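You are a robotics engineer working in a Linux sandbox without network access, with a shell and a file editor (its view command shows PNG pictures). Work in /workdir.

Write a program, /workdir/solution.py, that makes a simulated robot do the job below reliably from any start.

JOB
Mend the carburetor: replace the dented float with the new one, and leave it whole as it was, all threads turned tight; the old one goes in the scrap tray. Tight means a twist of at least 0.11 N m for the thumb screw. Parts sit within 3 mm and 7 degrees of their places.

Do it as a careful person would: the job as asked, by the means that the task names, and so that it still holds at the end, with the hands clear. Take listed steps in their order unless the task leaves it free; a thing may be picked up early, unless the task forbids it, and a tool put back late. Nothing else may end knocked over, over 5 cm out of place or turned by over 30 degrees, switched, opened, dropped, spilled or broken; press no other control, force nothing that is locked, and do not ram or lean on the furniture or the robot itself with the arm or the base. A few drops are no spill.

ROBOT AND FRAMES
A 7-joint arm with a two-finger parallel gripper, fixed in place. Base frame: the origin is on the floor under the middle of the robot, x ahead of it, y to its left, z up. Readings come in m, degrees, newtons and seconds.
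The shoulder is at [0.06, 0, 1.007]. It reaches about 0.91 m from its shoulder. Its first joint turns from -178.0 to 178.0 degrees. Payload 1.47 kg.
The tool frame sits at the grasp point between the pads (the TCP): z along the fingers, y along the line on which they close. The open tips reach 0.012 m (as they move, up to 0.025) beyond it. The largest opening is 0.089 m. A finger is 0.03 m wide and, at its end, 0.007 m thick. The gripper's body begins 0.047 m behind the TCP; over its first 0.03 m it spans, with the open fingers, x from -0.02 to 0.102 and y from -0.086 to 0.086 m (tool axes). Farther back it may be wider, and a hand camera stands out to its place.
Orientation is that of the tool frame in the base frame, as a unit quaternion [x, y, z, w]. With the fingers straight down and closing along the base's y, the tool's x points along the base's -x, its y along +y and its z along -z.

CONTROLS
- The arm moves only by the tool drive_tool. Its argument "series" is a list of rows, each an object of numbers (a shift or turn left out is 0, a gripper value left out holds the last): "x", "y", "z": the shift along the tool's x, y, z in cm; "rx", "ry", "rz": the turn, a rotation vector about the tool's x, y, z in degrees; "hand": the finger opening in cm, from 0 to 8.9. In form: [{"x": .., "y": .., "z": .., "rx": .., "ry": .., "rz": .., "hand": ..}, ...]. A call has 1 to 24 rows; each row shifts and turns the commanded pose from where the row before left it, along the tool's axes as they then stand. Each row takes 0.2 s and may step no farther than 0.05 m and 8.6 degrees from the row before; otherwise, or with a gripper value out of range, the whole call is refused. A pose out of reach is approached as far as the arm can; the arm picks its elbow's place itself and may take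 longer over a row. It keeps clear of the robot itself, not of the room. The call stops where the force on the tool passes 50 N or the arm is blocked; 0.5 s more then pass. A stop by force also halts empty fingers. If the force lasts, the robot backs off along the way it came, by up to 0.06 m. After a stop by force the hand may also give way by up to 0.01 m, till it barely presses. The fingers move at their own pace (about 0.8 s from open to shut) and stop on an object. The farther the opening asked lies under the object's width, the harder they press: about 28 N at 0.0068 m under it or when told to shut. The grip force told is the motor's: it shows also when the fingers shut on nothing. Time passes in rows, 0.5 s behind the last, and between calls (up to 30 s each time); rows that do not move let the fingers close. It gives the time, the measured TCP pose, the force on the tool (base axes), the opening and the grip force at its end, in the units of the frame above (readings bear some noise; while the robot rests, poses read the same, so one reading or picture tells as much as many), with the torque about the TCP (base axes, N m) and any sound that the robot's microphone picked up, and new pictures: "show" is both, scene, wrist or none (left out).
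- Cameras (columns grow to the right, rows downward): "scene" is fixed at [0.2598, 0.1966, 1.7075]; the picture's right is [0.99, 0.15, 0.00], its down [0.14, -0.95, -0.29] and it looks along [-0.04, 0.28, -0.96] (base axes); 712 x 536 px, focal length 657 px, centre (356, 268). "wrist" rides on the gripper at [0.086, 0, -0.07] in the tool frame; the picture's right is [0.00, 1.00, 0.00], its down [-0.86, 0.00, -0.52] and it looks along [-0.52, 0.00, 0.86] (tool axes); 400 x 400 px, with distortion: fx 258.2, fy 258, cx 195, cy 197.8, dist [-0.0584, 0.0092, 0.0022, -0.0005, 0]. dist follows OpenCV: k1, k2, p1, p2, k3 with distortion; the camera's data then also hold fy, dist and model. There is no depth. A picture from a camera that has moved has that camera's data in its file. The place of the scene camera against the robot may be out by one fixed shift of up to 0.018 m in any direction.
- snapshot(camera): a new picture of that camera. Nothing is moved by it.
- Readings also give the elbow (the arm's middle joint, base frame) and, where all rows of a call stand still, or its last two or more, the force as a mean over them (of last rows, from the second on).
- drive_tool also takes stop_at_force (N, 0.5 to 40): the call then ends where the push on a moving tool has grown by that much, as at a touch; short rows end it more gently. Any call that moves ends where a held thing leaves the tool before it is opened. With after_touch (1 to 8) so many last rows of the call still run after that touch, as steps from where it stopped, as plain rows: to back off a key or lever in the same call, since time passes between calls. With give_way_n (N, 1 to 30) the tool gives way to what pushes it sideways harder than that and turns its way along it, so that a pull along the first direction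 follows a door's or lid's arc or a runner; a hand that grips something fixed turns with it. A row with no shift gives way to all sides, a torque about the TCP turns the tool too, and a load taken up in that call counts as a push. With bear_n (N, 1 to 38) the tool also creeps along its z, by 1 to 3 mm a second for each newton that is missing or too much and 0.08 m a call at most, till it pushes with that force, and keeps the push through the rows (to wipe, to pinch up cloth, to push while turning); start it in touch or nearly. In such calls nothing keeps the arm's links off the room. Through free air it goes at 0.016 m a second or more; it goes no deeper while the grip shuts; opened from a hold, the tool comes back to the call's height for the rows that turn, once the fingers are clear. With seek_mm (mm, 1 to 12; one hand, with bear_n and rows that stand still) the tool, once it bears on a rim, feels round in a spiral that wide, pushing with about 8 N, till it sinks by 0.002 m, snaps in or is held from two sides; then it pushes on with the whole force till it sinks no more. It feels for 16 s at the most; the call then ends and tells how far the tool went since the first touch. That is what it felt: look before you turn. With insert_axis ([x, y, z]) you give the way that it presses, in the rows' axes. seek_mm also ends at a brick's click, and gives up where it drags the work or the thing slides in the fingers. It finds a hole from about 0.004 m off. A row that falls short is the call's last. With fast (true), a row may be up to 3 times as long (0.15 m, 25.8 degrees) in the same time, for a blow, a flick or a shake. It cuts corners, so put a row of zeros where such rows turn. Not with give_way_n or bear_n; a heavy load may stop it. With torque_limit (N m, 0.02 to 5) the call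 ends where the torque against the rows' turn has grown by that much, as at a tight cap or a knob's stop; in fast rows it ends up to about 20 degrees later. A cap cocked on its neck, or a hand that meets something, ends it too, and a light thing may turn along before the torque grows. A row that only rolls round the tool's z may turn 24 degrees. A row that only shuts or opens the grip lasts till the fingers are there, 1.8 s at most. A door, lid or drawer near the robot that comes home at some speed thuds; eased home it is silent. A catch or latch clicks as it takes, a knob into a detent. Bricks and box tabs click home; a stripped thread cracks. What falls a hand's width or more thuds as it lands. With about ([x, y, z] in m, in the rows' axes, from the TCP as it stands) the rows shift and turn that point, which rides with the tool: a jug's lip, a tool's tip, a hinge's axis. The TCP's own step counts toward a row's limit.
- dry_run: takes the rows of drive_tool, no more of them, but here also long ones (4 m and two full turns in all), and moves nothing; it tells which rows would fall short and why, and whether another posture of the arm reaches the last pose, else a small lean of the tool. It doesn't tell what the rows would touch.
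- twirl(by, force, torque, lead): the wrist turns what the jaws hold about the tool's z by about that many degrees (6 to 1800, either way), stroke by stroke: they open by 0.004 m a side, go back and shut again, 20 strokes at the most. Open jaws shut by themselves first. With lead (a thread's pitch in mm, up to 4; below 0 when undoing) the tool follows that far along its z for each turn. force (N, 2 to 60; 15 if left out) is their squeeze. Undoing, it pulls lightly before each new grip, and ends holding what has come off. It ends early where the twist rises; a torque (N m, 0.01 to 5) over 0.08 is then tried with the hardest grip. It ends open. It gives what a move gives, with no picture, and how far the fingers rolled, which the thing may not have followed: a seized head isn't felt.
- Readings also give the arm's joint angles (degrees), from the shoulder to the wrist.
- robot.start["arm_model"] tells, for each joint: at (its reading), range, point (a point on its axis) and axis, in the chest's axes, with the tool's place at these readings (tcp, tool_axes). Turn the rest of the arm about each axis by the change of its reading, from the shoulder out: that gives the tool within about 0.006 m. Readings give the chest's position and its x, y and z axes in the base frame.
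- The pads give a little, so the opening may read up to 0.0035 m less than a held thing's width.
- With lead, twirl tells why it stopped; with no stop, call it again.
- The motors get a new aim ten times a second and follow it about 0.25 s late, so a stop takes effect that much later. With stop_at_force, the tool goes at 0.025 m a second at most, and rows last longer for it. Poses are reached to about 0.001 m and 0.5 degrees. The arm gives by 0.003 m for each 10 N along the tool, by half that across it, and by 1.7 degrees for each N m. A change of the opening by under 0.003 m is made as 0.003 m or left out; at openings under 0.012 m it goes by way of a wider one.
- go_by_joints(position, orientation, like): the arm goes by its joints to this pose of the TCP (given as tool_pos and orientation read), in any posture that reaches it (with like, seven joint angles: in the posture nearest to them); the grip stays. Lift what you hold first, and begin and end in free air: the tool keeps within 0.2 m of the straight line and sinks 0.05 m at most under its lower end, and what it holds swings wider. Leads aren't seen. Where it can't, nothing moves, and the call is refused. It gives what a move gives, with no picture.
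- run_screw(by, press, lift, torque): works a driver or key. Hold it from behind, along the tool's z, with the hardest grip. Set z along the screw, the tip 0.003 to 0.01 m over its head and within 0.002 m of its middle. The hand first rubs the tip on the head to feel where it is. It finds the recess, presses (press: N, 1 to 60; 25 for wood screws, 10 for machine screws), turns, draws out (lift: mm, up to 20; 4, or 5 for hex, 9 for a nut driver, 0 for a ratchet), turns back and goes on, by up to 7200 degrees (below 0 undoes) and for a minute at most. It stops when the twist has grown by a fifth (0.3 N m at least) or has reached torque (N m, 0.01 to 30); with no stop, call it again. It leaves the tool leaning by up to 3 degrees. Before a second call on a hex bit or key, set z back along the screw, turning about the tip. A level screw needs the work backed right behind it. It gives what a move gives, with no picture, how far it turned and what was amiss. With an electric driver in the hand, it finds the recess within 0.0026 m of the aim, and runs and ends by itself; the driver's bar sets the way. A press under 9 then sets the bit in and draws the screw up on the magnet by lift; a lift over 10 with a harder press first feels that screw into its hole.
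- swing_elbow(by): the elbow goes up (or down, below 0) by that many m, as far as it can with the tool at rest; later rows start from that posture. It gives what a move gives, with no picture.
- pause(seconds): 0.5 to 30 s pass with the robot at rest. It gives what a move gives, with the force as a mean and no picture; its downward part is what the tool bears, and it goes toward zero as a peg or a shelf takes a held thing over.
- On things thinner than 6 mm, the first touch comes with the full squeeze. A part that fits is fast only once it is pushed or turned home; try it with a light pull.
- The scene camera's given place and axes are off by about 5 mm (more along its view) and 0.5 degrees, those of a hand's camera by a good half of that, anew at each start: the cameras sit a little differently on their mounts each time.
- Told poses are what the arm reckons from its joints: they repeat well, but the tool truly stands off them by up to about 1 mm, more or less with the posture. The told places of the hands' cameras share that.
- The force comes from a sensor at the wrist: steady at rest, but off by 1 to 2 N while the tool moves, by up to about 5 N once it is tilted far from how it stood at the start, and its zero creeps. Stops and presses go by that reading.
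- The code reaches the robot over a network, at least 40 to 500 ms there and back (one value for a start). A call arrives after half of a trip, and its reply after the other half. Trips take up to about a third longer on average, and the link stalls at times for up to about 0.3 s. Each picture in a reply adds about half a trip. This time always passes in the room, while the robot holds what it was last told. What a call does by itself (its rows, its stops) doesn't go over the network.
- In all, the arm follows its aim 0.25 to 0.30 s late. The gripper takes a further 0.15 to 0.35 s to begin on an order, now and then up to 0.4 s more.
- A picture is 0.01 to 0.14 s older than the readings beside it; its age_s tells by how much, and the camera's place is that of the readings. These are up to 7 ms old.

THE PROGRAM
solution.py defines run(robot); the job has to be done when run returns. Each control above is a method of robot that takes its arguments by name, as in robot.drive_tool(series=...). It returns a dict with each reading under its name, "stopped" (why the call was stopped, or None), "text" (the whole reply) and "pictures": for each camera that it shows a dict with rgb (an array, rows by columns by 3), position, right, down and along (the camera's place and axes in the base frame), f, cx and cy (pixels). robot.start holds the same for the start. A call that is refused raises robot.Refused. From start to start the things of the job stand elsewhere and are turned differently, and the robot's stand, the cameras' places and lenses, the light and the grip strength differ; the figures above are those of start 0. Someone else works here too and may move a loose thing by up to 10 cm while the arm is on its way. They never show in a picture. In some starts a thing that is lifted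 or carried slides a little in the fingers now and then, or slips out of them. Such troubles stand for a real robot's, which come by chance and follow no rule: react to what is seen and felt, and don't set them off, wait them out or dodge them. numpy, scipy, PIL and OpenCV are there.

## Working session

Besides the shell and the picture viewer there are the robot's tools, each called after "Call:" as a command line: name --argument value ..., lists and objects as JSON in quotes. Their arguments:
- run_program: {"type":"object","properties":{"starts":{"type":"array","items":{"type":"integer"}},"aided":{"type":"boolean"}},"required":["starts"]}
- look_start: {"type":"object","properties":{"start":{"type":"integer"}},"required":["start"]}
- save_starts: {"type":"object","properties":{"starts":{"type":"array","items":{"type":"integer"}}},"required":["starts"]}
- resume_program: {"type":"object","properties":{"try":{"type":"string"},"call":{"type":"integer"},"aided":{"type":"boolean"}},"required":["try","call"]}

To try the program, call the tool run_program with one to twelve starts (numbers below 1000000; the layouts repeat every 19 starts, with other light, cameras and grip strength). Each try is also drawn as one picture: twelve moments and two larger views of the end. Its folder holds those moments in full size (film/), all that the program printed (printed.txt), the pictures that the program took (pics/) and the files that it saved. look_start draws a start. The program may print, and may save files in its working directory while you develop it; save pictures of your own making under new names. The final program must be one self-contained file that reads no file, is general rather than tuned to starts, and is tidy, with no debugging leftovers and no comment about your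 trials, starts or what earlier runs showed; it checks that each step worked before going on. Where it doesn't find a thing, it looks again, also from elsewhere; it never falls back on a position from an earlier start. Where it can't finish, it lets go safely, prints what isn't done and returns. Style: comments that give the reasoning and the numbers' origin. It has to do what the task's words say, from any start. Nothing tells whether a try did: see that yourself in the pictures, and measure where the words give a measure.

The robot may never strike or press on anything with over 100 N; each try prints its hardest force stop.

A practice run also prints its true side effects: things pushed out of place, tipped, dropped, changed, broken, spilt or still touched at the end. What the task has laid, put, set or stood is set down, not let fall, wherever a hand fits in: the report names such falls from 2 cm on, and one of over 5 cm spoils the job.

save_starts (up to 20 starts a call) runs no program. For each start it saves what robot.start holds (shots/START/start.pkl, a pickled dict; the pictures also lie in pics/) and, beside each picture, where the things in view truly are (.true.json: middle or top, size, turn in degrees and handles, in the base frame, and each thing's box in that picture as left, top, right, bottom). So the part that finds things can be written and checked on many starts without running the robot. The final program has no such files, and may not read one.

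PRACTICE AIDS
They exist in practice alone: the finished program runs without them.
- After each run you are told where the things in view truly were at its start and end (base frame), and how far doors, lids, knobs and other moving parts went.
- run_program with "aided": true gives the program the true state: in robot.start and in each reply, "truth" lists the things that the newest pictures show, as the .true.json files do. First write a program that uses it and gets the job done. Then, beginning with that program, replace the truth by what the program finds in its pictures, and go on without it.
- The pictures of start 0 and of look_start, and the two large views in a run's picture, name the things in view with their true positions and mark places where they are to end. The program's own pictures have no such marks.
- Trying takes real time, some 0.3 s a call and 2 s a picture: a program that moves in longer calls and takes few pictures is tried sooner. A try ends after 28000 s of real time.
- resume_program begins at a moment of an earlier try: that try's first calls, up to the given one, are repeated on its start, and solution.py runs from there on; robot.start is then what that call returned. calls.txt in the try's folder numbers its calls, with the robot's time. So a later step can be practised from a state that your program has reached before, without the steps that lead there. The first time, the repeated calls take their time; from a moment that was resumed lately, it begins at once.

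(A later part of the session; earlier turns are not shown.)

```bash
cd /workdir && cat src/40_arm.py src/50_room.py
```

```text
# --------------------------------------------------------------------------
# The arm
# --------------------------------------------------------------------------

# The hand camera in the tool frame, from the robot's data sheet.
CAMERA_AT, CAMERA_LOOKS = np.array([0.086, 0.0, -0.07]), np.array([-0.517, 0.0, 0.856])
WIDE_OPEN = 0.088
# The last joint ends 175 degrees to either side of "camera away from the robot"; this leaves it a reserve.
MAX_TWIST = 162.0
# From the TCP back to the wrist's middle, as the arm model gives it.
WRIST_BACK = 0.25


def camera_side(tool):
    """The bearing towards which the camera stands; taken from the closing line, so that a tilt does not change it."""
    return bearing(tool[:3, 1]) + 90.0


def looking_at(point, side, tilt, distance):
    """The tool pose that has a point in the middle of the hand camera's picture."""
    tool = hand_down(point, side, tilt)
    return shifted(tool, -tool[:3, :3] @ (CAMERA_AT + distance * CAMERA_LOOKS))


class Arm:
    """Moves the tool to poses in the base frame, and takes pictures."""

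    def __init__(self, robot):
        self.robot, start = robot, robot.start
        self.shoulder = start["chest position"] + np.array(start["arm_model"]["point"][0]) @ start["chest axes"]
        self.wood, self.correction = {}, np.eye(4)
        self.held_width = None
        self.note(start)

    def note(self, reply, aim=None):
        """Takes in a reply. `aim` is the commanded pose, from which the next rows count."""
        self.reply, self.opening, self.force = reply, reply["grip_width"], np.array(reply["contact_force"])
        self.tool = frame(Rotation.from_quat(reply["orientation"]).as_matrix(), reply["tool_pos"])
        # Each move ends about 0.5 mm off its aim, at random. Counting from the measured pose would add that error
        # to the next move's, so the measurement only nudges the reckoned aim.
        self.aim = self.tool if aim is None or reply["stopped"] else between(aim, self.tool, 0.25)
        # The pads give by up to 3.5 mm; an opening far below that means that they hold nothing.
        if self.held_width and ("left the tool" in (reply["stopped"] or "") or self.opening < self.held_width - 6 * MM):
            self.held_width = None
            raise Trouble("it slipped out of the fingers")

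    def azimuth(self, point):
        return bearing(point - self.shoulder)

    def twist(self, tool):
        """How far the camera is turned from the side facing away from the robot: about minus the last joint's angle."""
        twist = wrap(camera_side(tool) - self.azimuth(tool[:3, 3]))
        if abs(wrap(camera_side(tool) - camera_side(self.aim))) > 3:
            return twist
        # With the elbow swung aside, the hand as it stands may be wound up past 180 degrees.
        wound = -self.reply["joint angles"][6]
        return wound + wrap(twist - wound)

    def wrist_radius(self, tool):
        """How far the wrist would be from the robot's middle."""
        return np.hypot(*(place(tool, (0, 0, -WRIST_BACK)) - self.shoulder)[:2])

    def path(self, start, goal, step=0.04, turn=8.0):
        """Poses along a straight line, at most `turn` degrees apart, turning the way that spares the last joint."""
        swing = (self.twist(goal) - self.twist(start)
                 + wrap(self.azimuth(goal[:3, 3]) - self.azimuth(start[:3, 3])))
        unswung = frame(pose(yaw=-swing)[:3, :3] @ goal[:3, :3], goal[:3, 3])
        length, angle = apart(start, unswung)
        count = int(max(length / step, (abs(swing) + angle) / turn)) + 1
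        poses = [(between(start, unswung, k / count), swing * k / count) for k in range(1, count + 1)]
        return [frame(pose(yaw=yaw)[:3, :3] @ T[:3, :3], T[:3, 3]) for T, yaw in poses]

    def rows(self, poses):
        steps = [inverse(a) @ b for a, b in zip([self.aim] + poses, poses)]
        return [dict(zip(("x", "y", "z", "rx", "ry", "rz"),
                         np.r_[100 * step[:3, 3], np.degrees(turn_vector(step[:3, :3]))].tolist())) for step in steps]

    def reaches(self, poses):
        """Whether the arm could go from pose to pose without meeting itself or the end of a joint."""
        way = [T for ends in zip([self.aim] + poses, poses) for T in self.path(*ends, step=0.5, turn=75)]
        return "would fall short" not in self.robot.dry_run(series=self.rows(way))

    def follow(self, poses, opening=None, **options):
        """Drives through the poses, a row for each. Returns whether a touch (stop_at_force) ended the move."""
        for first in range(0, len(poses), 24):
            part = poses[first:first + 24]
            rows = self.rows(part)
            if opening is not None:
                rows[0]["hand"] = float(100 * opening)
            self.note(self.robot.drive_tool(series=rows, **options), part[-1])
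            if "as much as was asked" in (self.reply["stopped"] or ""):
                return True
            # A row that falls short ends the call without a word, so the arrival is checked.
            length, angle = apart(self.tool, part[-1])
            if self.reply["stopped"] or length > 6 * MM or angle > 3:
                self.aim = self.tool
                raise Trouble(self.reply["stopped"]) if self.reply["stopped"] else OutOfReach("the arm fell short")
        return False

    def move(self, goal, step=0.04, opening=None):
        self.follow(self.path(self.aim, goal, step), opening)

    def feel(self, goal, force=4.0, creep=0.0):
        """Moves at 20 mm/s, the last `creep` metres at 6 mm/s, and stops at a touch; returns whether there was one.

        A stop comes 0.25 s late and the arm gives 0.3 mm per newton, so these speeds add about 17 and 5 N."""
        length = apart(self.aim, goal)[0]
        slow_from = between(self.aim, goal, 1 - min(creep / (length + 1e-9), 1.0))
        poses = self.path(self.aim, slow_from, 4 * MM) if length > creep else []
        poses += self.path(slow_from, goal, 1.2 * MM) if creep else []
        return self.follow(poses, stop_at_force=force)

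    def seek(self, radius):
        """Feels round on a rim, pushing lightly, until the held part sinks in."""
        down = (-UP @ self.tool[:3, :3]).tolist()
        self.note(self.robot.drive_tool(series=[{"x": 0.0}] * 2, bear_n=8, seek_mm=radius / MM, insert_axis=down))

    def open(self, opening):
        self.held_width = None
        if abs(opening - self.opening) > 2 * MM:
            self.note(self.robot.drive_tool(series=[{"hand": float(100 * opening)}]), self.aim)

    def shut(self):
        self.note(self.robot.drive_tool(series=[{"hand": 0.0}]), self.aim)

    def twirl(self, turns, pitch, **options):
        """Turns what the fingers hold along its thread. Returns the turns made and why it stopped early, if it did."""
        self.held_width = None
        self.note(self.robot.twirl(by=360.0 * turns, lead=float(np.sign(turns) * pitch / MM), force=30, **options))
        return self.reply["fingers rolled"] / 360.0, self.reply["stopped"] or ""

    def unfold(self, goal):
        """Goes by the joints into the plain posture: elbow up, the arm in one plane, the last joint mid-range."""
        like = [self.azimuth(goal[:3, 3]), -10.0, 0.0, 90.0, 0.0, 95.0, -self.twist(goal)]
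        try:
            self.note(self.robot.go_by_joints(position=goal[:3, 3].tolist(), like=np.array(like).tolist(),
                                              orientation=Rotation.from_matrix(goal[:3, :3]).as_quat().tolist()))
        except self.robot.Refused:
            self.move(goal)

    def picture(self, camera="wrist"):
        return self.robot.snapshot(camera=camera)["pictures"][camera]

    def view_of(self, picture, camera="wrist", tool=None):
        wood = self.wood[camera] if camera in self.wood else bench_colour([picture])
        if camera == "scene":
            return View(picture, wood, camera_pose(picture))
        return View(picture, wood, camera_pose(picture) @ self.correction, self.tool if tool is None else tool,
                    self.opening)

    def look(self, camera="wrist"):
        return self.view_of(self.picture(camera), camera)
# --------------------------------------------------------------------------
# Room for the hand
# --------------------------------------------------------------------------

class Thing:
    """A shape, the pose in which it was last seen, and whether it is believed to be there still."""

    def __init__(self, shape, T=None):
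        self.shape, self.pose, self.known = shape, T, T is not None
        self.tight = False

    def solids(self):
        return [Solid(place(self.pose, solid.points)) for solid in self.shape.solids]

    def middle(self):
        points = place(self.pose, self.shape.points)
        return (points.min(axis=0) + points.max(axis=0)) / 2


def surface(corners, spacing):
    """Points on the faces of a box."""
    low, high = corners.min(axis=0), corners.max(axis=0)
    grid = np.array(np.meshgrid(*[np.linspace(a, b, int((b - a) / spacing) + 2) for a, b in zip(low, high)]))
    points = grid.reshape(3, -1).T
    return points[(np.isclose(points, low) | np.isclose(points, high)).any(axis=1)]


@lru_cache(maxsize=None)
def hand_points(millimetres, fingers_only=False):
    """Points on the hand at an opening. Its upper parts, whose sizes are less well known, are taken 6 mm larger."""
    points = []
    for k, corners in enumerate(hand_boxes(millimetres * MM)):
        if k in (0, 1, 4, 5):
            points.append(surface(corners, 3.5 * MM))
        elif not fingers_only:
            grown = corners + 6 * MM * np.sign(corners - corners.mean(axis=0)) * (1, 1, k >= 8)
            points.append(surface(grown, 8 * MM))
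    return np.vstack(points)


@lru_cache(maxsize=None)
def part_points(shape):
    return np.vstack([surface(solid.points, 4 * MM) if len(solid.points) == 8 else np.vstack(
        [(solid.points - solid.points.mean(axis=0)) * (share, share, 1) + solid.points.mean(axis=0)
         for share in (1.0, 0.8, 0.6, 0.4, 0.2)]) for solid in shape.solids])


# A grip is the tool's pose in the part's frame, the part's width there, and how much it is disliked.
Grip = namedtuple("Grip", "tool width cost")


@lru_cache(maxsize=None)
def grips(shape):
    """All ways to pinch a shape, 15 degrees apart, in which the fingers meet it with their pads alone."""
    found = []
    for (middle, line, width, dislike), sign, angle in itertools.product(shape.pinches, (1, -1), range(0, 360, 15)):
        closing = sign * line
        along = turn_matrix(np.radians(angle) * closing) @ np.roll(line, 1)
        axes = np.column_stack([np.cross(closing, along), closing, along])
        fingers = np.vstack([hand_points(int(width) + gap, True) for gap in (3, 12)])
        # The tips reach `depth` mm past the pinch's middle, which lies `aside` mm off the pads' middle.
        for depth, aside in itertools.product((8, 5, 3), (0, -4, 4, -8, 8)):
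            tool = frame(axes, np.array(middle) * MM - axes @ (aside * MM, 0, fingertip_reach(width * MM) - depth * MM))
            points = place(tool, fingers)
            if min(solid.distance(points).min() for solid in shape.solids) > 0.5 * MM:
                found.append(Grip(tool, width * MM, dislike + 0.7 * (8 - depth) ** 2 + 2.5 * abs(aside)))
    return found


class Bench:
    """A map of the bench around the carburetor, in the carburetor's frame: what is bare, and how high things stand."""

    HALF, CELL, SIDE = 0.5, 1 * MM, 0.335
    # What the carburetor has below its top face: base plate with bolts, throttle lever, fuel inlet.
    FITTINGS = [box(-85, 85, -36, 92, -115, -100), box(-88, -59, 12, 52, -115, -40), box(10, 30, -92, -59, -115, -10)]
    # The body in convex pieces that leave the bowl and its notches open; they hide things from the camera.
    BULK = [box(-59, 59, -59, 59, -45, -31.5), box(-59, 59, 1, 59, -45, -1), box(-59, 59, -59, -52.7, -45, -1),
            box(-59, -41, -59, 59, -45, -7), box(41, 59, -59, 59, -45, -7), box(-45, 45, 10, 50, -115, -45)]

    def __init__(self, carburetor, views):
        self.frame, self.z = carburetor, carburetor[2, 3] + BENCH_Z
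        self.local = inverse(carburetor)
        self.bulk = [Solid(place(carburetor, corners)) for corners in self.BULK]
        size = int(2 * self.HALF / self.CELL)

        # The bench's colour on a 4 mm grid: the median over the views that show each place.
        steps = (np.arange(size // 4) * 4 + 2) * self.CELL - self.HALF
        x, y = np.meshgrid(steps, steps)
        ground = place(carburetor, np.dstack([x, y, np.full_like(x, BENCH_Z)]))
        colours = []
        for view in views:
            hidden = ~view.shows(ground.reshape(-1, 3), self.bulk).reshape(x.shape)
            colours.append(np.ma.array(view.read(cv2.blur(view.channels, (3, 3)), view.project(ground)),
                                       mask=np.dstack([hidden] * 3)))
        colour = np.ma.median(np.ma.array(colours), axis=0)
        r, g, b = np.moveaxis(colour.filled(0.0), 2, 0)

        # The floor is only a little less red than the bench, so the front edge is found as a long straight step
        # in redness: over 0.04 there, under 0.02 along the grain.
        redness = np.ma.log((colour[..., 0] + 0.1) / (colour[..., 1] + 0.1))[:, np.abs(steps) < 0.25]
        step = np.ma.median(redness[3:] - redness[:-3], axis=1).filled(1.0)
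        front = steps[1:-2][(step > 0.032) & (steps[1:-2] < -0.1)].max(initial=-self.HALF)
        bare = (tint(r, g, b) < 0.3) & (g > 0.2) & (y > front + 0.005)
        bare = cv2.morphologyEx(bare.astype(np.uint8), cv2.MORPH_CLOSE, np.ones((3, 3)))
        self.bare = cv2.resize(bare, (size, size), interpolation=cv2.INTER_NEAREST)

        self.fixed = np.full((size, size), self.z, np.float32)
        # A large white patch behind the carburetor is the leaflet on its stand, 0.27 m tall. It leans away, rising
        # less than 4 mm for each mm behind its foot.
        paper = ((b > 1.35 * r) & (g > 0.9) & (y > 0.1)).astype(np.uint8)
        for contour in cv2.findContours(paper, cv2.RETR_EXTERNAL, cv2.CHAIN_APPROX_SIMPLE)[0]:
            if cv2.contourArea(contour) * (4 * self.CELL) ** 2 > 0.003:
                self.stamp(self.fixed, at_height_all(ground[contour[:, 0, 1], contour[:, 0, 0]], self.z + 0.27), 10)
        np.minimum(self.fixed, self.z + 4 * self.CELL * np.cumsum(self.fixed > self.z + 0.1, axis=0), out=self.fixed)
        # Whatever stands beyond the work area's sides (the ignition leads do) is taken to be 0.15 m tall.
        self.fixed[(self.bare == 0) & (np.abs(np.arange(size) * self.CELL - self.HALF) > self.SIDE)] = self.z + 0.15
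        for corners in self.FITTINGS + [BODY.solids[0].points]:
            self.stamp(self.fixed, place(carburetor, corners), 3)
        for dowel in BODY.solids[1:]:
            self.stamp(self.fixed, place(carburetor, dowel.points), 1)
        # The bowl, less 1 mm all round; its floor is 30.5 mm down.
        cv2.fillPoly(self.fixed, [self.cells(place(carburetor, box(-38.4, 38.4, -50.4, -1, 0, 0)[[0, 2, 6, 4]]))],
                     float(carburetor[2, 3] - 30.5 * MM))
        self.furnish([])

    def cells(self, points):
        cells = np.round((place(self.local, points)[:, :2] + self.HALF) / self.CELL)
        return np.clip(cells, 0, 2 * self.HALF / self.CELL - 1).astype(np.int32)

    def stamp(self, heights, points, margin):
        """Raises the map to the points' top over their outline, widened by `margin` cells."""
        hull = cv2.convexHull(self.cells(points))
        low, high = np.maximum(hull.min(axis=(0, 1)) - margin, 0), hull.max(axis=(0, 1)) + margin + 1
        patch = heights[low[1]:high[1], low[0]:high[0]]
        mask = np.zeros(patch.shape, np.uint8)
        cv2.fillConvexPoly(mask, hull - low, 1)
        cv2.polylines(mask, [hull - low], True, 1, 2 * margin)
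        np.maximum(patch, points[:, 2].max(), out=patch, where=mask > 0)

    def furnish(self, things):
        self.heights = self.fixed.copy()
        for thing in things:
            if thing.shape is TRAY:
                rim = place(thing.pose, outline(63, 48, 9, 28))
                self.stamp(self.heights, at_height_all(rim, self.z + TRAY_FLOOR), 0)
                for ends in zip(rim, np.roll(rim, 1, axis=0)):
                    self.stamp(self.heights, np.array(ends), 5)
            else:
                for solid in thing.shape.solids:
                    self.stamp(self.heights, place(thing.pose, solid.points), 2)
        # Fast moves have no fine force stop. They keep 10 mm from all sides, since the arm cuts corners, and stay
        # over the tallest loose thing (37 mm) everywhere, since somebody may have moved it.
        self.padded = np.maximum(cv2.dilate(self.heights, np.ones((21, 21))), self.z + 37 * MM)

    def clearance(self, points, fast=False):
        """How far the points could be lowered before one meets something; below 0 they are in something."""
        column, row = self.cells(points).T
        return (points[:, 2] - (self.padded if fast else self.heights)[row, column]).min()

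    def shun(self, point, radius):
        cv2.circle(self.bare, self.cells(point[None])[0].tolist(), int(radius / self.CELL), 0, -1)

    def free_spots(self, half_size, count=6):
        """Bare places for a thing, best first: with room for the hand around it, but not far from the carburetor."""
        free = (self.bare > 0) & (self.heights < self.z + 1 * MM)
        room = cv2.distanceTransform(np.pad(free, 1).astype(np.uint8), cv2.DIST_C, 3)[1:-1:5, 1:-1:5] * self.CELL
        x, y = np.meshgrid(*[np.arange(len(room)) * 5 * self.CELL - self.HALF] * 2)
        # Up to 45 mm of room all round is worth having: an open finger needs that much. The arm's links pass
        # over what lies behind the carburetor, and the leaflet stands there, so the front is preferred.
        cost = np.hypot(x, y) + 0.3 * np.maximum(y, 0) - 4 * np.minimum(room - half_size, 0.045)
        cost[(room < half_size + 6 * MM) | (np.abs(x) > self.SIDE - half_size - 0.02)] = np.inf
        spots = []
        while len(spots) < count and np.isfinite(cost.min()):
            at = np.unravel_index(cost.argmin(), cost.shape)
            spots.append(place(self.frame, (x[at], y[at], BENCH_Z)))
            cost[np.hypot(x - x[at], y - y[at]) < 0.05] = np.inf
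        return spots
```

```bash
cd /workdir && cat src/60_finding.py src/80_job.py
```

```text
# --------------------------------------------------------------------------
# Finding things
# --------------------------------------------------------------------------

def spot_carburetor(view):
    """The carburetor's rough pose from its two red screws, or None.

    Their heads are 100 mm apart, which gives the distance. That puts the small ones drawn on the leaflet far
    below any bench."""
    fits = []
    for (a, area_a), (b, area_b) in itertools.permutations(view.blobs("red"), 2):
        rays = view.on_level([a, b], view.eye[2] - 1.0) - view.eye
        heads = view.eye + rays * 0.1 / np.linalg.norm(rays[0] - rays[1])
        discs = np.array([area_a, area_b]) * view.pixel_size(heads.mean(axis=0)) ** 2 / (np.pi * 0.01 ** 2)
        if 0.6 < heads[0, 2] < 1.1 and 0.5 < discs.min() and discs.max() < 2.2:
            T = pose(*heads.mean(axis=0), yaw=bearing(heads[0] - heads[1])) @ pose(0, 40 * MM, -22 * MM)
            fits.append(fit(HORN, T, [view], np.array([0.01, 0.01, 0.01, 1e-4, 1e-4, 0.1]), reaches=(4, 3, 2.5)))
    best = max(fits, key=merit, default=None)
    return best.pose if best and merit(best) > 0.45 else None


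def merit(found):
    """A fit's support, discounted where less than half of the thing is in sight or its colour is missing."""
    return found.support * min(2 * found.seen, 1.0) * min(4 * found.colour, 1.0)


class Workplace:
    """What is known of the bench and of the things on it, and the looks that keep this up to date."""

    # Below this merit a fit is taken to have missed its thing; true fits reach 0.6 to 1, false ones 0.2 to 0.4.
    FOUND = 0.5

    def __init__(self, arm):
        self.arm, self.bench = arm, None
        self.body, self.horn, self.block, self.tray = Thing(BODY), Thing(HORN), Thing(BLOCK), Thing(TRAY)
        self.baffle, self.old_float, self.new_float = Thing(BAFFLE), Thing(OLD_FLOAT), Thing(NEW_FLOAT)
        self.screws = [Thing(SCREW), Thing(SCREW)]
        self.things = [self.horn, self.block, self.tray, self.baffle, self.old_float, self.new_float] + self.screws
        # The thing in the fingers, and its pose in the tool frame.
        self.held, self.in_hand = None, None

    def find_carburetor(self):
        """Brings the hand over the carburetor and returns its rough pose."""
        arm, pictures = self.arm, self.arm.robot.start["pictures"]
        scene = arm.view_of(pictures["scene"], "scene")
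        seen = [spot_carburetor(view) for view in (scene, arm.view_of(pictures["wrist"]))]
        points = [T[:3, 3] for T in seen if T is not None]
        # Failing that, the hand looks where the fixed camera looks, and to either side of it.
        watched = scene.on_level([scene.centre], arm.shoulder[2] - 0.2)[0]
        points += [place(pose(*arm.shoulder, yaw=arm.azimuth(watched) + turn), (0.42, 0, -0.17))
                   for turn in (0, -25, 25, -50)]
        arm.move(at_height(arm.aim, max(arm.aim[2, 3], points[0][2] + 0.3)), opening=WIDE_OPEN)
        for _ in range(len(points)):
            point = points.pop(0)
            arm.unfold(looking_at(point, arm.azimuth(point), 20, 0.4))
            T = spot_carburetor(arm.look())
            if T is not None:
                return T
            # The arm may have been in the fixed camera's way before.
            T = spot_carburetor(arm.look("scene"))
            if T is not None and np.linalg.norm(T[:3, 3] - point) > 0.05:
                points.insert(0, T[:3, 3])
        raise Trouble("the carburetor was not found")

    def survey(self):
        """Looks at the carburetor from all sides: that calibrates the hand camera, places the parts, maps the bench."""
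        arm = self.arm
        rough = self.find_carburetor()
        middle, shots = place(rough, (0, 0, 15 * MM)), []
        # Twist, tilt and distance. The hand stays 50 mm over the throat and short of the leaflet.
        for twist, tilt, distance in [(0, 25, 0.35), (0, 0, 0.23), (70, 0, 0.2), (70, 25, 0.25), (135, 10, 0.21),
                                      (0, 25, 0.23), (-70, 25, 0.2), (-70, 0, 0.25), (-135, 10, 0.21)]:
            arm.move(looking_at(middle, arm.azimuth(middle) + twist, tilt, distance))
            shots.append((arm.picture(), "wrist", arm.tool))
        arm.wood["wrist"] = bench_colour([shot[0] for shot in shots])
        arm.correction = calibrate([arm.view_of(*shot) for shot in shots])
        views = [arm.view_of(*shot) for shot in shots]

        heads = [Solid(place(rough, cylinder(10, 6, 24, *hole))) for hole in SCREW_HOLES]
        found = fit(HORN, rough, views[1:], LEVEL, reaches=(12, 8, 6, 4, 3, 2.5), blockers=heads)
        if merit(found) < self.FOUND:
            raise Trouble("the carburetor does not look as it should")
        self.body.pose = self.horn.pose = found.pose
        self.body.known = self.horn.known = True
        self.bench = Bench(found.pose, views)
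        for screw, hole in zip(self.screws, SCREW_HOLES):
            screw.pose = found.pose @ pose(*np.array(hole) * MM, SCREW_TIGHT_Z)
            screw.known = True
        # These only need rough places for now; each is looked at closely when its turn comes.
        for thing in (self.tray, self.block, self.new_float):
            fits = self.search(thing, views[0], self.bench.z, thing.shape.ups[:1])
            if fits and merit(fits[0]) > 0.35:
                thing.pose = fits[0].pose

    def others(self, *apart_from):
        return [t for t in self.things if t.pose is not None and t is not self.held and t not in apart_from]

    def neighbours(self, thing):
        """The things on the bench that stand nearer to a thing than an open finger is thick, nearest first."""
        points = place(thing.pose, part_points(thing.shape))
        gaps = [(min(solid.distance(points).min() for solid in other.solids()), other) for other in self.others(thing)
                if other.shape.bottom(other.pose) < self.bench.z + 2 * MM]
        return [other for gap, other in sorted(gaps, key=lambda pair: pair[0]) if gap < 25 * MM]

    def blockers(self, thing):
        """What can hide a thing. The tray is too low and open for that."""
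        solids = [solid for other in self.others(thing, self.tray) if other.known for solid in other.solids()]
        if self.held not in (None, thing):
            solids += Thing(self.held.shape, self.arm.tool @ self.in_hand).solids()
        return solids + ([] if thing is self.body else self.bench.bulk)

    def clearance(self, tool):
        """How far the hand, with what it holds, could sink from a pose and still be free to move fast."""
        points = hand_points(int(round(self.arm.opening / (4 * MM))) * 4)
        if self.held:
            points = np.vstack([points, place(self.in_hand, part_points(self.held.shape))])
        return self.bench.clearance(place(tool, points), fast=True)

    def above(self, tool, margin=0.015):
        """The pose, raised as far as it takes to be clear of everything."""
        self.bench.furnish(self.others())
        return shifted(tool, max(margin - self.clearance(tool), 0.0) * UP)

    def travel(self, goal):
        """Goes to a pose in free air: straight where that is clear, else up, across and down."""
        arm = self.arm
        self.bench.furnish(self.others())

        def lack(start, end):
            return 0.012 - min(self.clearance(T) for T in arm.path(start, end, 0.012))

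        legs = [goal]
        if lack(arm.aim, goal) > 2 * MM:
            level = max(arm.aim[2, 3], goal[2, 3])
            level += max(lack(at_height(arm.aim, level), at_height(goal, level)), 0.0)
            legs = [at_height(arm.aim, level), at_height(goal, level), goal]
        if not arm.reaches(legs):
            raise OutOfReach("the arm cannot get there")
        for leg in legs:
            if max(apart(arm.aim, leg)[0] / MM, apart(arm.aim, leg)[1]) > 1:
                arm.move(leg, step=0.025 if self.held else 0.04)

    def look_at(self, point, twist=0, tilt=25, distance=0.2):
        """A view of a point, from as near that side and distance as there is room and the arm reaches."""
        self.bench.furnish(self.others())
        side = np.copysign(1, twist)
        for twist, tilt in [(twist, 0 if self.held else tilt), (twist, 0), (twist + 40 * side, 0), (50 * side, -15)]:
            for farther in np.arange(0, 0.25, 0.02):
                tool = looking_at(point, self.arm.azimuth(point) + twist, tilt, distance + farther)
                if self.clearance(tool) > 0.015:
                    break
            with suppress(OutOfReach):
                self.travel(self.above(tool))
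                return self.arm.look()
        raise OutOfReach("the arm cannot bring the camera there")

    def refit(self, thing, views, freedom=LYING):
        """Updates a thing's pose from views of the place where it should be; returns whether it is there."""
        found = fit(thing.shape, thing.pose, views, freedom, blockers=self.blockers(thing))
        thing.known = merit(found) > self.FOUND
        if thing.known:
            thing.pose = found.pose
        return thing.known

    def confirm(self, thing, view):
        """Makes sure from one close view that nobody has moved a thing.

        This view shares the arm's error in this posture, but is surer of nothing else than the earlier views from
        several sides were; so the pose is moved halfway."""
        found = fit(thing.shape, thing.pose, [view], reaches=(5, 4, 3, 2.5), blockers=self.blockers(thing))
        if merit(found) < 0.3 or apart(found.pose, thing.pose)[0] > 4 * MM:
            thing.known = False
            raise Trouble(f"the {thing.shape.name} is not where it was")
        if merit(found) > 0.6:
            halfway = between(thing.pose, found.pose, 0.5)
            thing.pose = frame(thing.pose[:3, :3], halfway[:3, 3]) if thing.shape is SCREW else halfway

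    def search(self, thing, view, level, ups, count=3):
        """Fits of a thing anywhere in a view, best first, but for those that are some other thing's picture."""
        blockers = self.blockers(thing)
        # The screws look like each other, and pieces of the air horn and the tray like a brass float.
        alike = (HORN, TRAY) if thing is self.new_float else (thing.shape,)
        taken = [solid for other in self.others(thing) if other.known and other.shape in alike
                 for solid in other.solids()]

        def mistaken(T):
            sight = view.eye + 2 * (T[None, :3, 3] - view.eye)
            return any(solid.hides(view.eye, sight, 1 * MM)[0] for solid in taken)

        fits = [fit(thing.shape, T, [view], reaches=(6, 4, 2.5), blockers=blockers)
                for up in ups for T in candidates(thing.shape, view, level, up, count) if not mistaken(T)]
        return sorted((found for found in fits if not mistaken(found.pose)), key=merit, reverse=True)

    def recognise(self, thing, point, views):
        """The best pose of a thing near a point, whichever way up and at whatever height it lies, or None."""
        shape, blockers, eye = thing.shape, self.blockers(thing), views[0].eye
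        ways = list(shape.ups) + ([Z] if shape is SCREW else [])
        fits = []
        for up in ways:
            level = point[2] - np.ptp(place(turned_up(up), shape.points)[:, 2]) / 2
            for rough in self.search(thing, views[0], max(level, self.bench.z), [up], 2)[:2]:
                # One view gives the sight line to it; the others tell how far along that line it is.
                ray = rough.pose[:3, 3] - eye
                lifts = self.bench.z + np.arange(0, 0.15, 0.006) - shape.bottom(rough.pose)
                tries = [shifted(rough.pose, ray * lift / ray[2]) for lift in lifts]
                T = max(tries, key=lambda T: colour_seen(shape, T, views))
                for start in (T, tries[0]):
                    fits.append(fit(shape, start, views, LEVEL, blockers=blockers))
        best = max(fits, key=merit, default=None)
        if best is None:
            return None
        best = self.refine(thing, best.pose, views)
        return best.pose if merit(best) > self.FOUND else None

    def refine(self, thing, T, views):
        """Fits a thing's height too, and its lean where the pictures clearly ask for that."""
        shape, blockers = thing.shape, self.blockers(thing)
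        level = fit(shape, T, views, LEVEL, blockers=blockers)
        leaning = fit(shape, level.pose, views, LOOSE, blockers=blockers)
        if merit(leaning) > merit(level) + 0.1 and apart(leaning.pose, level.pose)[1] > 3:
            return leaning
        if abs(shape.bottom(level.pose) - self.bench.z) < 2.5 * MM:
            return fit(shape, shape.stood(level.pose, self.bench.z), views, blockers=blockers)
        return level

    def hints(self, thing):
        """Points at which a thing may be: where it was last, then what views of the whole bench suggest."""
        if thing.pose is not None:
            yield thing.middle()
        last = self.bench.frame[:3, 3] if thing.pose is None else thing.pose[:3, 3]
        looks = [(last, 0, 28)] + [(place(self.bench.frame, (x, y, 0)), twist, tilt) for x, y, twist, tilt in [
            (0.17, -0.05, 0, 28), (-0.17, -0.05, 0, 28), (0, 0.05, 0, 10), (0.1, -0.08, 130, 0), (-0.1, -0.08, -130, 0)]]
        for point, twist, tilt in looks:
            view = self.look_at(np.r_[point[:2], self.bench.z], twist, tilt, 0.38)
            levels = [self.bench.z] + ([] if thing in (self.tray, self.block) else [self.bench.frame[2, 3] - 0.01])
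            fits = sorted((f for level in levels for f in self.search(thing, view, level, thing.shape.ups[:2])),
                          key=merit, reverse=True)
            offered = []
            for found in fits:
                pixel = view.project(found.pose[:3, 3])
                if merit(found) > 0.35 and len(offered) < 2 and all(np.linalg.norm(pixel - p) > 15 for p in offered):
                    offered.append(pixel)
                    yield Thing(thing.shape, found.pose).middle()

    def locate(self, thing):
        """Finds out where a thing is and how it lies, looking farther afield until it is found."""
        thing.known = False
        distance = 0.19 + np.ptp(thing.shape.points, axis=0).max() / 2
        for point in self.hints(thing):
            views = [self.look_at(point, 0, 25, distance)]
            level = max(point[2] - 0.01, self.bench.z)
            glimpse = self.search(thing, views[0], level, thing.shape.ups[:2], 2)
            if not glimpse or merit(glimpse[0]) < 0.3:
                continue
            point = Thing(thing.shape, glimpse[0].pose).middle()
            views += [self.look_at(point, twist, 5, distance) for twist in (75, -75)]
            T = self.recognise(thing, point, views)
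            if T is not None:
                thing.pose, thing.known = T, True
                return
        raise Lost(f"the {thing.shape.name} was not found")
# --------------------------------------------------------------------------
# The job
# --------------------------------------------------------------------------

class Repair(Handler):
    def steps(self):
        """The order of the leaflet, each step with the words that tell that it is still to do."""
        horn_seat = Seat(self.body, np.eye(4), 7 * MM)
        baffle_seat = Seat(self.body, BAFFLE_HOME, 6 * MM)
        float_seat = Seat(self.body, FLOAT_HOME, 9 * MM)
        threads = [Thread(self.body, hole) for hole in SCREW_HOLES]
        return [("find the carburetor", self.survey),
                ("take out the first screw", lambda: self.park_screw(self.screws[0])),
                ("take out the second screw", lambda: self.park_screw(self.screws[1])),
                ("lift off the air horn", lambda: self.bring(self.horn, Parking())),
                ("lift out the baffle", lambda: self.take_out(self.baffle, baffle_seat, Parking())),
                ("put the dented float in the tray", lambda: self.take_out(self.old_float, float_seat, Bin(self.tray))),
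                ("fit the new float", lambda: self.bring(self.new_float, float_seat)),
                ("put the baffle back", lambda: self.bring(self.baffle, baffle_seat)),
                ("put the air horn back", lambda: self.bring(self.horn, horn_seat)),
                ("tighten the first screw", lambda: self.bring(self.screws[0], threads[0])),
                ("tighten the second screw", lambda: self.bring(self.screws[1], threads[1])),
                ("see that the dented float is still in the tray", self.look_into_tray)]

    def park_screw(self, screw):
        if not self.block.known:
            self.locate(self.block)
        self.bring(screw, self.free_hole(screw))

    def take_out(self, thing, seat, goal):
        """Moves a part that has just been laid bare; the open body is measured in the same views."""
        views = [self.look_at(self.body.pose[:3, 3], twist, 15, 0.2) for twist in (-70, 0, 70)]
        self.refit(self.body, views, LEVEL)
        thing.pose = self.body.pose @ seat.offset
        self.refit(thing, views)
        self.bring(thing, goal)

    def look_into_tray(self):
        if not self.check(self.old_float, Bin(self.tray)):
            self.bring(self.old_float, Bin(self.tray))

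    def attempt(self, step):
        """Does a step, and once more from the beginning if it has failed."""
        try:
            step()
        except Trouble as trouble:
            if self.bench:
                self.recover(trouble)
            step()

    def withdraw(self):
        """Sets down whatever is still held, and takes the hand well clear."""
        for _ in range(3):
            try:
                if self.bench:
                    self.recover(None)
                    if self.held:
                        self.put(Anywhere())
                    self.travel(self.above(self.arm.aim, 0.12))
                return
            except (Trouble, self.arm.robot.Refused) as trouble:
                print(f"While withdrawing: {trouble}.")


def run(robot):
    repair = Repair(Arm(robot))
    steps = repair.steps()
    try:
        while steps:
            repair.attempt(steps[0][1])
            steps.pop(0)
    except (Trouble, robot.Refused) as trouble:
        print(f"Stopped: {trouble}. Not done: {'; '.join(name for name, _ in steps)}.")
    repair.withdraw()
```

```bash
cd /workdir && cat src/70_handling.py
```

```text
# --------------------------------------------------------------------------
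# Places where parts go
# --------------------------------------------------------------------------

class Seat:
    """A fitted place in a holder. `entry` is how far above it the part begins to engage."""

    def __init__(self, holder, offset, entry):
        self.holder, self.offset, self.entry = holder, offset, entry
        # Stopping less than halfway in tells a part that stands on the rim from one that is home.
        self.play = 0.45 * entry

    def targets(self, work, thing):
        return thing.shape.alike(self.holder.pose @ self.offset)

    def holds(self, work, thing):
        # A little within the job's 3 mm and 7 degrees; a parked screw may lean in its hole.
        gaps = [apart(thing.pose, T) for T in self.targets(work, thing)]
        return any(length < 2.7 * MM and angle < (6 if thing.shape is not SCREW else 15) for length, angle in gaps)


class Thread(Seat):
    """A tapped hole. The screw is stood on the thread's start, and belongs all the way in and tight."""

    def __init__(self, body, hole):
        super().__init__(body, pose(*np.array(hole) * MM, SCREW_START_Z), 8 * MM)

    def rise(self, screw):
        """How far a screw in this hole stands above its tight place; infinite for one that is elsewhere."""
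        local = inverse(self.holder.pose @ self.offset) @ screw.pose
        inside = np.hypot(*local[:2, 3]) < 4 * MM and local[2, 3] < 2 * MM and lean(local) < 12
        return local[2, 3] + SCREW_START_Z - SCREW_TIGHT_Z if inside else np.inf

    def holds(self, work, thing):
        return thing.tight and self.rise(thing) < 2 * MM


class Bin:
    """The middle of the tray's floor, any way round and any way up."""

    entry, play = 0.0, 8 * MM

    def __init__(self, tray):
        self.holder = tray

    def targets(self, work, thing):
        rest = frame(thing.shape.settled(work.pose_of(thing))[1][:3, :3], np.zeros(3))
        return [thing.shape.stood(self.holder.pose @ pose(yaw=yaw) @ rest, work.bench.z + TRAY_FLOOR)
                for yaw in range(0, 360, 30)]

    def holds(self, work, thing):
        points = place(inverse(self.holder.pose) @ thing.pose, thing.shape.points)
        return (np.abs(points[:, :2]) < (64 * MM, 49 * MM)).all() and points[:, 2].min() < 12 * MM


class Parking:
    """Any bare place on the bench, upright and square to the carburetor."""

    holder, entry, play = None, 0.0, 8 * MM

    def targets(self, work, thing):
        half_size = np.abs(thing.shape.points[:, :2]).max()
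        return [thing.shape.stood(frame(work.bench.frame[:3, :3], spot), work.bench.z)
                for spot in work.bench.free_spots(half_size)]

    def holds(self, work, thing):
        return abs(thing.shape.bottom(thing.pose) - work.bench.z) < 3 * MM


class Layover(Parking):
    """One pose on the bench, from which a part is taken up again in another grip."""

    def __init__(self, T):
        self.pose = T

    def targets(self, work, thing):
        return [self.pose]


class Anywhere(Parking):
    """Any bare place on the bench, leaning as it does in the fingers."""

    def targets(self, work, thing):
        axes = frame(work.pose_of(thing)[:3, :3], np.zeros(3))
        return [thing.shape.stood(pose(*spot, yaw=yaw) @ axes, work.bench.z)
                for spot in work.bench.free_spots(np.abs(thing.shape.points).max()) for yaw in (0, 60, -60, 120, -120)]


# --------------------------------------------------------------------------
# Picking up and putting down
# --------------------------------------------------------------------------

# A hand's pose at a part: what it costs, the part's pose, and how far the fingers can open there.
Hold = namedtuple("Hold", "cost pose opening")
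# One move of a thing: in which grip, the holds at its start and end, and to which place.
Move = namedtuple("Move", "thing grip start end goal")
# Tilted further from upright, the hand's body comes down to the bench.
MAX_TILT = 63.0
# Offsets at which a part is offered to its seat. The seats have 0.5 to 1 mm of play, and the aim is good to 2 mm.
SEARCH = np.array([(0, 0), (0, 1.3), (0, -1.3), (1.3, 0), (-1.3, 0)]) * MM


class Planner(Workplace):
    """Chooses grips and places."""

    def __init__(self, arm):
        super().__init__(arm)
        # Tool poses that the arm was found not to reach.
        self.unreachable = []

    def pose_of(self, thing):
        return self.arm.tool @ self.in_hand if thing is self.held else thing.pose

    def threaded(self, thing):
        return thing.shape is SCREW and any(np.isfinite(Thread(self.body, hole).rise(thing)) for hole in SCREW_HOLES)

    def awkwardness(self, tool):
        """Upright hands with the camera away from the robot are best. Within 0.2 m of its middle a wrist meets it."""
        tilt = 180 - lean(tool)
        if tilt > MAX_TILT or abs(tool[2, 1]) > 0.65:
            return np.inf
        twist, radius = abs(self.arm.twist(tool)), self.arm.wrist_radius(tool)
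        gaps = [apart(tool, T) for T in self.unreachable]
        if twist > MAX_TWIST or radius < 0.2 or any(length < 0.04 and angle < 20 for length, angle in gaps):
            return np.inf
        return tilt + 0.05 * twist + 0.3 * max(twist - 110, 0) + 200 * max(0.28 - radius, 0)

    def best_hold(self, poses, tool_on_part, width):
        """The cheapest of a part's poses at which the hand has room, or None."""
        best = None
        for cost, k in sorted((self.awkwardness(T @ tool_on_part) + 0.01 * k, k) for k, T in enumerate(poses)):
            if cost >= (best.cost if best else np.inf):
                break
            # The fingers open by 6 mm a side where they can; the bowl leaves them only 2.5 mm.
            for gap, extra in ((12, 0), (8, 4), (5, 8)):
                opening = int(round(width / MM)) + gap
                if self.bench.clearance(place(poses[k] @ tool_on_part, hand_points(opening))) > 1.5 * MM:
                    if best is None or cost + extra < best.cost:
                        best = Hold(cost + extra, poses[k], opening * MM)
                    break
        return best

    def direct(self, thing, T, goal, targets):
        """The best move that takes a thing from the pose T to one of the goal's targets, or None."""
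        if not targets:
            return None
        best, best_cost = None, np.inf
        starts, choice = thing.shape.alike(T), grips(thing.shape)
        if isinstance(goal, Thread) or self.threaded(thing):
            # A screw is turned about the tool's axis, so it must be on it.
            choice = [g for g in choice if lean(g.tool) > 179 and np.hypot(*g.tool[:2, 3]) < 0.1 * MM]

        # No grip can cost less than its two tilts, which spares trying most of them.
        fingers = np.array([grip.tool[:3, 2] for grip in choice])
        tilts = np.array([np.degrees(np.arccos(np.clip(-fingers @ np.array(poses)[:, 2, :3].T, -1, 1))).min(axis=1)
                          for poses in (starts, targets)])
        bounds = np.where(tilts.max(axis=0) > MAX_TILT, np.inf, tilts.sum(axis=0) + [grip.cost for grip in choice])
        for k in np.argsort(bounds):
            if bounds[k] >= best_cost:
                break
            grip = choice[k]
            start = self.best_hold(starts, grip.tool, grip.width)
            end = start and self.best_hold(targets, grip.tool, grip.width)
            if end and grip.cost + start.cost + end.cost < best_cost:
                best, best_cost = Move(thing, grip, start, end, goal), grip.cost + start.cost + end.cost
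        return best

    def detour(self, thing, goal, targets):
        """A move to a layover on the bench from which the goal is nearer at hand, or None."""
        shape, options = thing.shape, []
        way_up, _, tip = shape.settled(thing.pose)
        way_up = way_up if tip < 20 else len(shape.ups)
        spots = self.bench.free_spots(np.abs(shape.points).max() + 0.01, 3)
        picks = {}
        for grip in sorted(grips(shape), key=lambda g: g.cost):
            key = (grip.tool[:3, :3].round(2) + 0.0).tobytes()
            if not picks.get(key, (None, None))[1]:
                picks[key] = grip, self.best_hold(shape.alike(thing.pose), grip.tool, grip.width)
        for grip, start in picks.values():
            for tilt, roll in [(t, 0) for t in range(-15, 61, 15)] + [(0, 40), (0, -40)] if start else []:
                T = hand_down(np.zeros(3), 0, tilt) @ pose(roll=roll) @ frame(grip.tool[:3, :3].T, np.zeros(3))
                k, rest, tip = shape.settled(T)
                # Let go within 16 degrees of a face, it tips onto that face by itself.
                if tip > 16 or 0 < k >= way_up:
                    continue
                for (rank, spot), twist in itertools.product(enumerate(spots), (0, 45, -45, 90, -90, 135, -135)):
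                    there = pose(*spot, yaw=self.arm.azimuth(spot) + twist)
                    cost = 500 * k + grip.cost + start.cost + tip + 5 * rank + self.awkwardness(there @ T @ grip.tool)
                    options.append((cost, k, grip, start, shape.stood(there @ T, self.bench.z),
                                    shape.stood(there @ rest, self.bench.z)))
        hopeless = set()
        for _, k, grip, start, T, rest in sorted(options, key=lambda option: option[0]):
            key = (rest.round(2) + 0.0).tobytes()
            end = key not in hopeless and len(hopeless) < 15 and self.best_hold([T], grip.tool, grip.width)
            if end and (k > 0 or self.direct(thing, rest, goal, targets)):
                return Move(thing, grip, start, end, Layover(T))
            if end:
                hopeless.add(key)
        return None

    def moves(self, thing, goal):
        """Moves that get a thing to its goal or nearer to it, best first; None for a kind that has no room."""
        self.bench.furnish(self.others(thing))
        if self.threaded(thing):
            thing.pose = pose(*thing.pose[:3, 3])
        # A screw that cannot be taken from straight above is first stood in the block. The slanted fingers then
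        # reach below its head, so it is let go when it is half way in.
        for goal in [goal] + ([self.free_hole(thing, 7 * MM)] if thing.shape is SCREW else []):
            targets = goal.targets(self, thing)
            yield self.direct(thing, thing.pose, goal, targets)
        if self.threaded(thing):
            return
        yield self.detour(thing, goal, targets)
        # A thing that is hemmed in gets room: a loose neighbour is set aside, or else the thing itself in any grip.
        for loose in [other for other in self.neighbours(thing) if other.shape.pinches] + [thing]:
            self.bench.furnish(self.others())
            targets = Anywhere().targets(self, loose)
            self.bench.furnish(self.others(loose))
            yield self.direct(loose, loose.pose, Anywhere(), targets)

    def plan(self, thing, goal):
        """The best move for a thing that the arm can really make."""
        for _ in range(12):
            move = next(filter(None, self.moves(thing, goal)), None)
            if move is None:
                break
            start, end = move.start.pose @ move.grip.tool, move.end.pose @ move.grip.tool
            way = [self.above(start), start, self.above(start), self.above(end), end]
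            if self.arm.reaches(way):
                return move
            self.unreachable.append(end if self.arm.reaches(way[:2]) else start)
        thing.known = False
        raise OutOfReach(f"there is no way to take the {thing.shape.name}")

    def free_hole(self, screw, short=0.0):
        """The hole in the block that is farther from the other screw, to be entered all the way or stopping short."""
        other = self.screws[screw is self.screws[0]]
        seats = [Seat(self.block, pose(*np.array(hole) * MM, SCREW_PARKED_Z + short), 14 * MM - short)
                 for hole in BLOCK_HOLES]
        return max(seats, key=lambda seat: apart(self.block.pose @ seat.offset, other.pose)[0])


class Handler(Planner):
    """Moves things from where they are to where they should be."""

    def pick(self, thing, grip, hold):
        arm = self.arm
        thing.pose = hold.pose
        arm.open(hold.opening)
        self.travel(self.above(thing.pose @ grip.tool))
        self.confirm(thing, arm.look())
        goal = thing.pose @ grip.tool
        arm.feel(at_height(goal, arm.aim[2, 3]))
        if arm.feel(goal, force=5):
            thing.known = False
            raise Trouble(f"the hand met something beside the {thing.shape.name}")
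        self.confirm(thing, arm.look())
        if apart(arm.tool, thing.pose @ grip.tool)[0] > 1 * MM:
            arm.feel(thing.pose @ grip.tool, force=5)

        arm.shut()
        if not grip.width - 4 * MM < arm.opening < grip.width + 2.5 * MM:
            thing.known = False
            arm.open(hold.opening)
            raise Trouble(f"the fingers did not close on the {thing.shape.name}")
        if self.threaded(thing):
            # Twirling also brings the tool's axis onto the screw's.
            self.unscrew(thing)
            thing.pose = arm.tool @ inverse(grip.tool)
        # The pads square the part up and centre it between them; its place along them stays as it was seen.
        self.held, arm.held_width = thing, grip.width
        self.in_hand = inverse(grip.tool)
        self.in_hand[[0, 2], 3] = (inverse(arm.tool) @ thing.pose)[[0, 2], 3]
        self.as_taken = self.in_hand
        # A part that catches on something pulls; the air horn alone weighs 4.4 N.
        if arm.feel(self.above(arm.aim, 0.008), force=14):
            raise Trouble(f"the {thing.shape.name} is caught")

    def regard(self, view):
        """Measures whether the held thing has slid or turned in the fingers."""
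        thing, tool = self.held, self.arm.tool
        taken, blockers = tool @ self.as_taken, self.blockers(thing)
        freedom = PINCHED + np.array([0.005 * abs(tool[2, 0]), 0, 0, 0, 0, 0])
        slid, turned = [max((fit(thing.shape, shifted(taken, -down * UP), [view], freedom * only, tool[:3, :3],
                                 blockers=blockers) for down in (0, 5 * MM, 10 * MM)), key=lambda f: f.support)
                        for only in ((1, 1, 1, 1, 0.01, 1), 1)]
        # From one picture a part's place is unsure by 2 mm and its turn by 3 degrees; less than that is no change.
        found = turned if turned.support > max(slid.support + 0.15, 0.7) and apart(turned.pose, taken)[1] > 4 else slid
        if found.support > 0.4:
            length, angle = apart(found.pose, taken)
            self.in_hand = inverse(tool) @ found.pose if length > 2.2 * MM or angle > 4 else self.as_taken.copy()
            self.in_hand[1, 3] = self.as_taken[1, 3]

    def put(self, goal):
        """Sets the held thing down at the goal and lets go. Raises Trouble, still holding it, if that fails."""
        arm, thing = self.arm, self.held
        self.bench.furnish(self.others())
        hold = self.best_hold(goal.targets(self, thing), inverse(self.in_hand), arm.held_width)
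        if hold is None:
            raise Cramped(f"there is no room to put the {thing.shape.name} down")
        target = hold.pose
        try:
            self.travel(self.above(shifted(target @ inverse(self.in_hand), (goal.entry + 0.02) * UP)))
        except OutOfReach:
            self.unreachable.append(target @ inverse(self.in_hand))
            raise Trouble(f"the arm cannot put the {thing.shape.name} down like that")
        for high in (True, False):
            view = arm.look()
            self.regard(view)
            if goal.holder in (self.block, self.tray):
                before = goal.holder.pose
                self.confirm(goal.holder, view)
                target = goal.holder.pose @ inverse(before) @ target
            if high and arm.feel(shifted(target @ inverse(self.in_hand), (goal.entry + 6 * MM) * UP), force=5):
                raise Trouble(f"the {thing.shape.name} met something on its way down")

        for aside in SEARCH if isinstance(goal, Seat) else SEARCH[:1]:
            if self.lower(shifted(target, self.bench.frame[:3, :2] @ aside), goal):
                break
        else:
            if goal.holder is None:
                self.bench.shun(target[:3, 3], 0.04)
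            raise Trouble(f"the {thing.shape.name} does not go down into its place")
        thing.pose = target
        if isinstance(goal, Thread):
            self.screw_in(thing)
        self.let_go(hold.opening)

    def lower(self, target, goal):
        """Lowers the held thing until it rests; returns whether it got down to the target, else lifts it again."""
        arm = self.arm

        def gap():
            return self.pose_of(self.held)[2, 3] - target[2, 3]

        tool = target @ inverse(self.in_hand)
        arm.feel(at_height(tool, max(arm.aim[2, 3], tool[2, 3] + goal.entry + 3 * MM)), force=8)
        at_rest, deepest = arm.force, tool[2, 3] - 4 * MM
        for _ in range(4):
            arm.feel(at_height(arm.aim, deepest), force=3, creep=0.03)
            push = (arm.force - at_rest) * (1, 1, 0)
            if gap() < goal.play or np.linalg.norm(push) < 1.0:
                break
            # A slope pushes it towards the middle of its seat.
            arm.feel(shifted(arm.aim, 0.7 * MM * push / np.linalg.norm(push)), force=8)
        if gap() > goal.play:
            self.regard(arm.look())
        if gap() > goal.play and isinstance(goal, Seat):
            arm.seek(3 * MM)
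        if gap() < goal.play:
            return True
        arm.feel(shifted(arm.aim, (goal.entry + 3 * MM - min(gap(), goal.entry)) * UP), force=12)
        return False

    def let_go(self, opening):
        self.held = None
        self.arm.open(opening)
        self.back_off()

    def back_off(self):
        """Rises straight up until the hand is clear of everything."""
        self.arm.feel(self.above(self.arm.aim, 0.008), force=14)

    def check(self, thing, goal):
        """Looks at a thing from three sides; returns whether it is at the goal."""
        point = thing.middle()
        distance = 0.16 + np.ptp(thing.shape.points, axis=0).max() / 2
        first = np.copysign(65, self.arm.twist(self.arm.aim))
        views = [self.look_at(point, twist, tilt, distance) for twist, tilt in ((first, 12), (0, 20), (-first, 12))]
        if goal.holder in (self.block, self.tray):
            self.refit(goal.holder, views)
        found = self.refine(thing, thing.pose, views)
        thing.known = merit(found) > self.FOUND
        if thing.known:
            thing.pose = found.pose
        return thing.known and goal.holds(self, thing)

    def bring(self, thing, goal):
        """Gets a thing to a goal and sees it there, starting over from wherever it is after any mishap."""
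        trouble, moved, place_to = None, thing, goal
        self.unreachable = []
        for _ in range(16):
            try:
                if trouble:
                    self.recover(trouble)
                    trouble = None
                for holder in {goal.holder, place_to.holder} & {self.block, self.tray}:
                    if not holder.known:
                        self.locate(holder)
                if self.held is None:
                    if not thing.known:
                        self.locate(thing)
                        if goal.holds(self, thing):
                            return
                        # Whatever it has come to lie against may have been knocked.
                        for other in self.neighbours(thing):
                            self.locate(other)
                    moved, grip, hold, _, place_to = self.plan(thing, goal)
                    self.pick(moved, grip, hold)
                self.put(place_to)
                if moved is not thing:
                    self.locate(moved)
                elif place_to is not goal:
                    thing.known = False
                elif self.check(thing, goal):
                    return
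            except Lost:
                raise
            except Trouble as error:
                trouble = error
                place_to = Anywhere() if isinstance(error, Cramped) else place_to
        raise trouble or Trouble(f"the {thing.shape.name} does not stay in place")

    def recover(self, trouble):
        """Brings the hand and what is known of the held thing into a state from which to start over."""
        if self.held and not self.arm.held_width:
            self.held.pose = self.held.shape.stood(self.pose_of(self.held), self.bench.z)
            self.held.known, self.held = False, None
        self.back_off()
        if isinstance(trouble, OutOfReach):
            # The elbow wanders in the course of many moves, which uses up the joints' ranges. It is set right
            # higher up than anything on the bench.
            middle = self.bench.frame[:3, 3]
            clear = hand_down(middle + 0.27 * UP, self.arm.azimuth(middle))
            with suppress(OutOfReach):
                self.travel(at_height(self.arm.aim, clear[2, 3]))
            self.arm.unfold(clear)
            self.unreachable = []

    def strokes(self, turns, **options):
        """One spell of twirling. Returns the turns made and why it stopped early, if it did."""
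        arm, height = self.arm, self.arm.tool[2, 3]
        made, why = arm.twirl(turns, SCREW_PITCH, **options)
        if not why:
            # Near the last joint's end the hand creeps up the screw, so it is put back in height and turned back.
            back = pose(yaw=np.copysign(60, arm.reply["joint angles"][6]))[:3, :3] @ arm.tool[:3, :3]
            arm.move(at_height(frame(back, arm.tool[:3, 3]), height - made * SCREW_PITCH))
        return made, why

    def unscrew(self, screw):
        """Turns the gripped screw out. It comes free after 6.5 turns; a spell manages two or three."""
        screw.tight, turns = False, 0.0
        while turns > -10:
            made, why = self.strokes(-5)
            if "come off" in why:
                return
            turns += min(made, -1)
        screw.known = False
        raise Trouble("the thumb screw does not come out")

    def screw_in(self, screw):
        """Turns the held screw in until it is tight. After 8.5 turns the fingertips would near the air horn."""
        self.held, left = None, 8.5
        while left > 0.2 and not screw.tight:
            made, why = self.strokes(min(left, 5), torque=TIGHT)
            screw.tight = "rose to the torque asked" in why
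            screw.pose = shifted(screw.pose, -made * SCREW_PITCH * UP)
            left -= max(made, 0.5)
```

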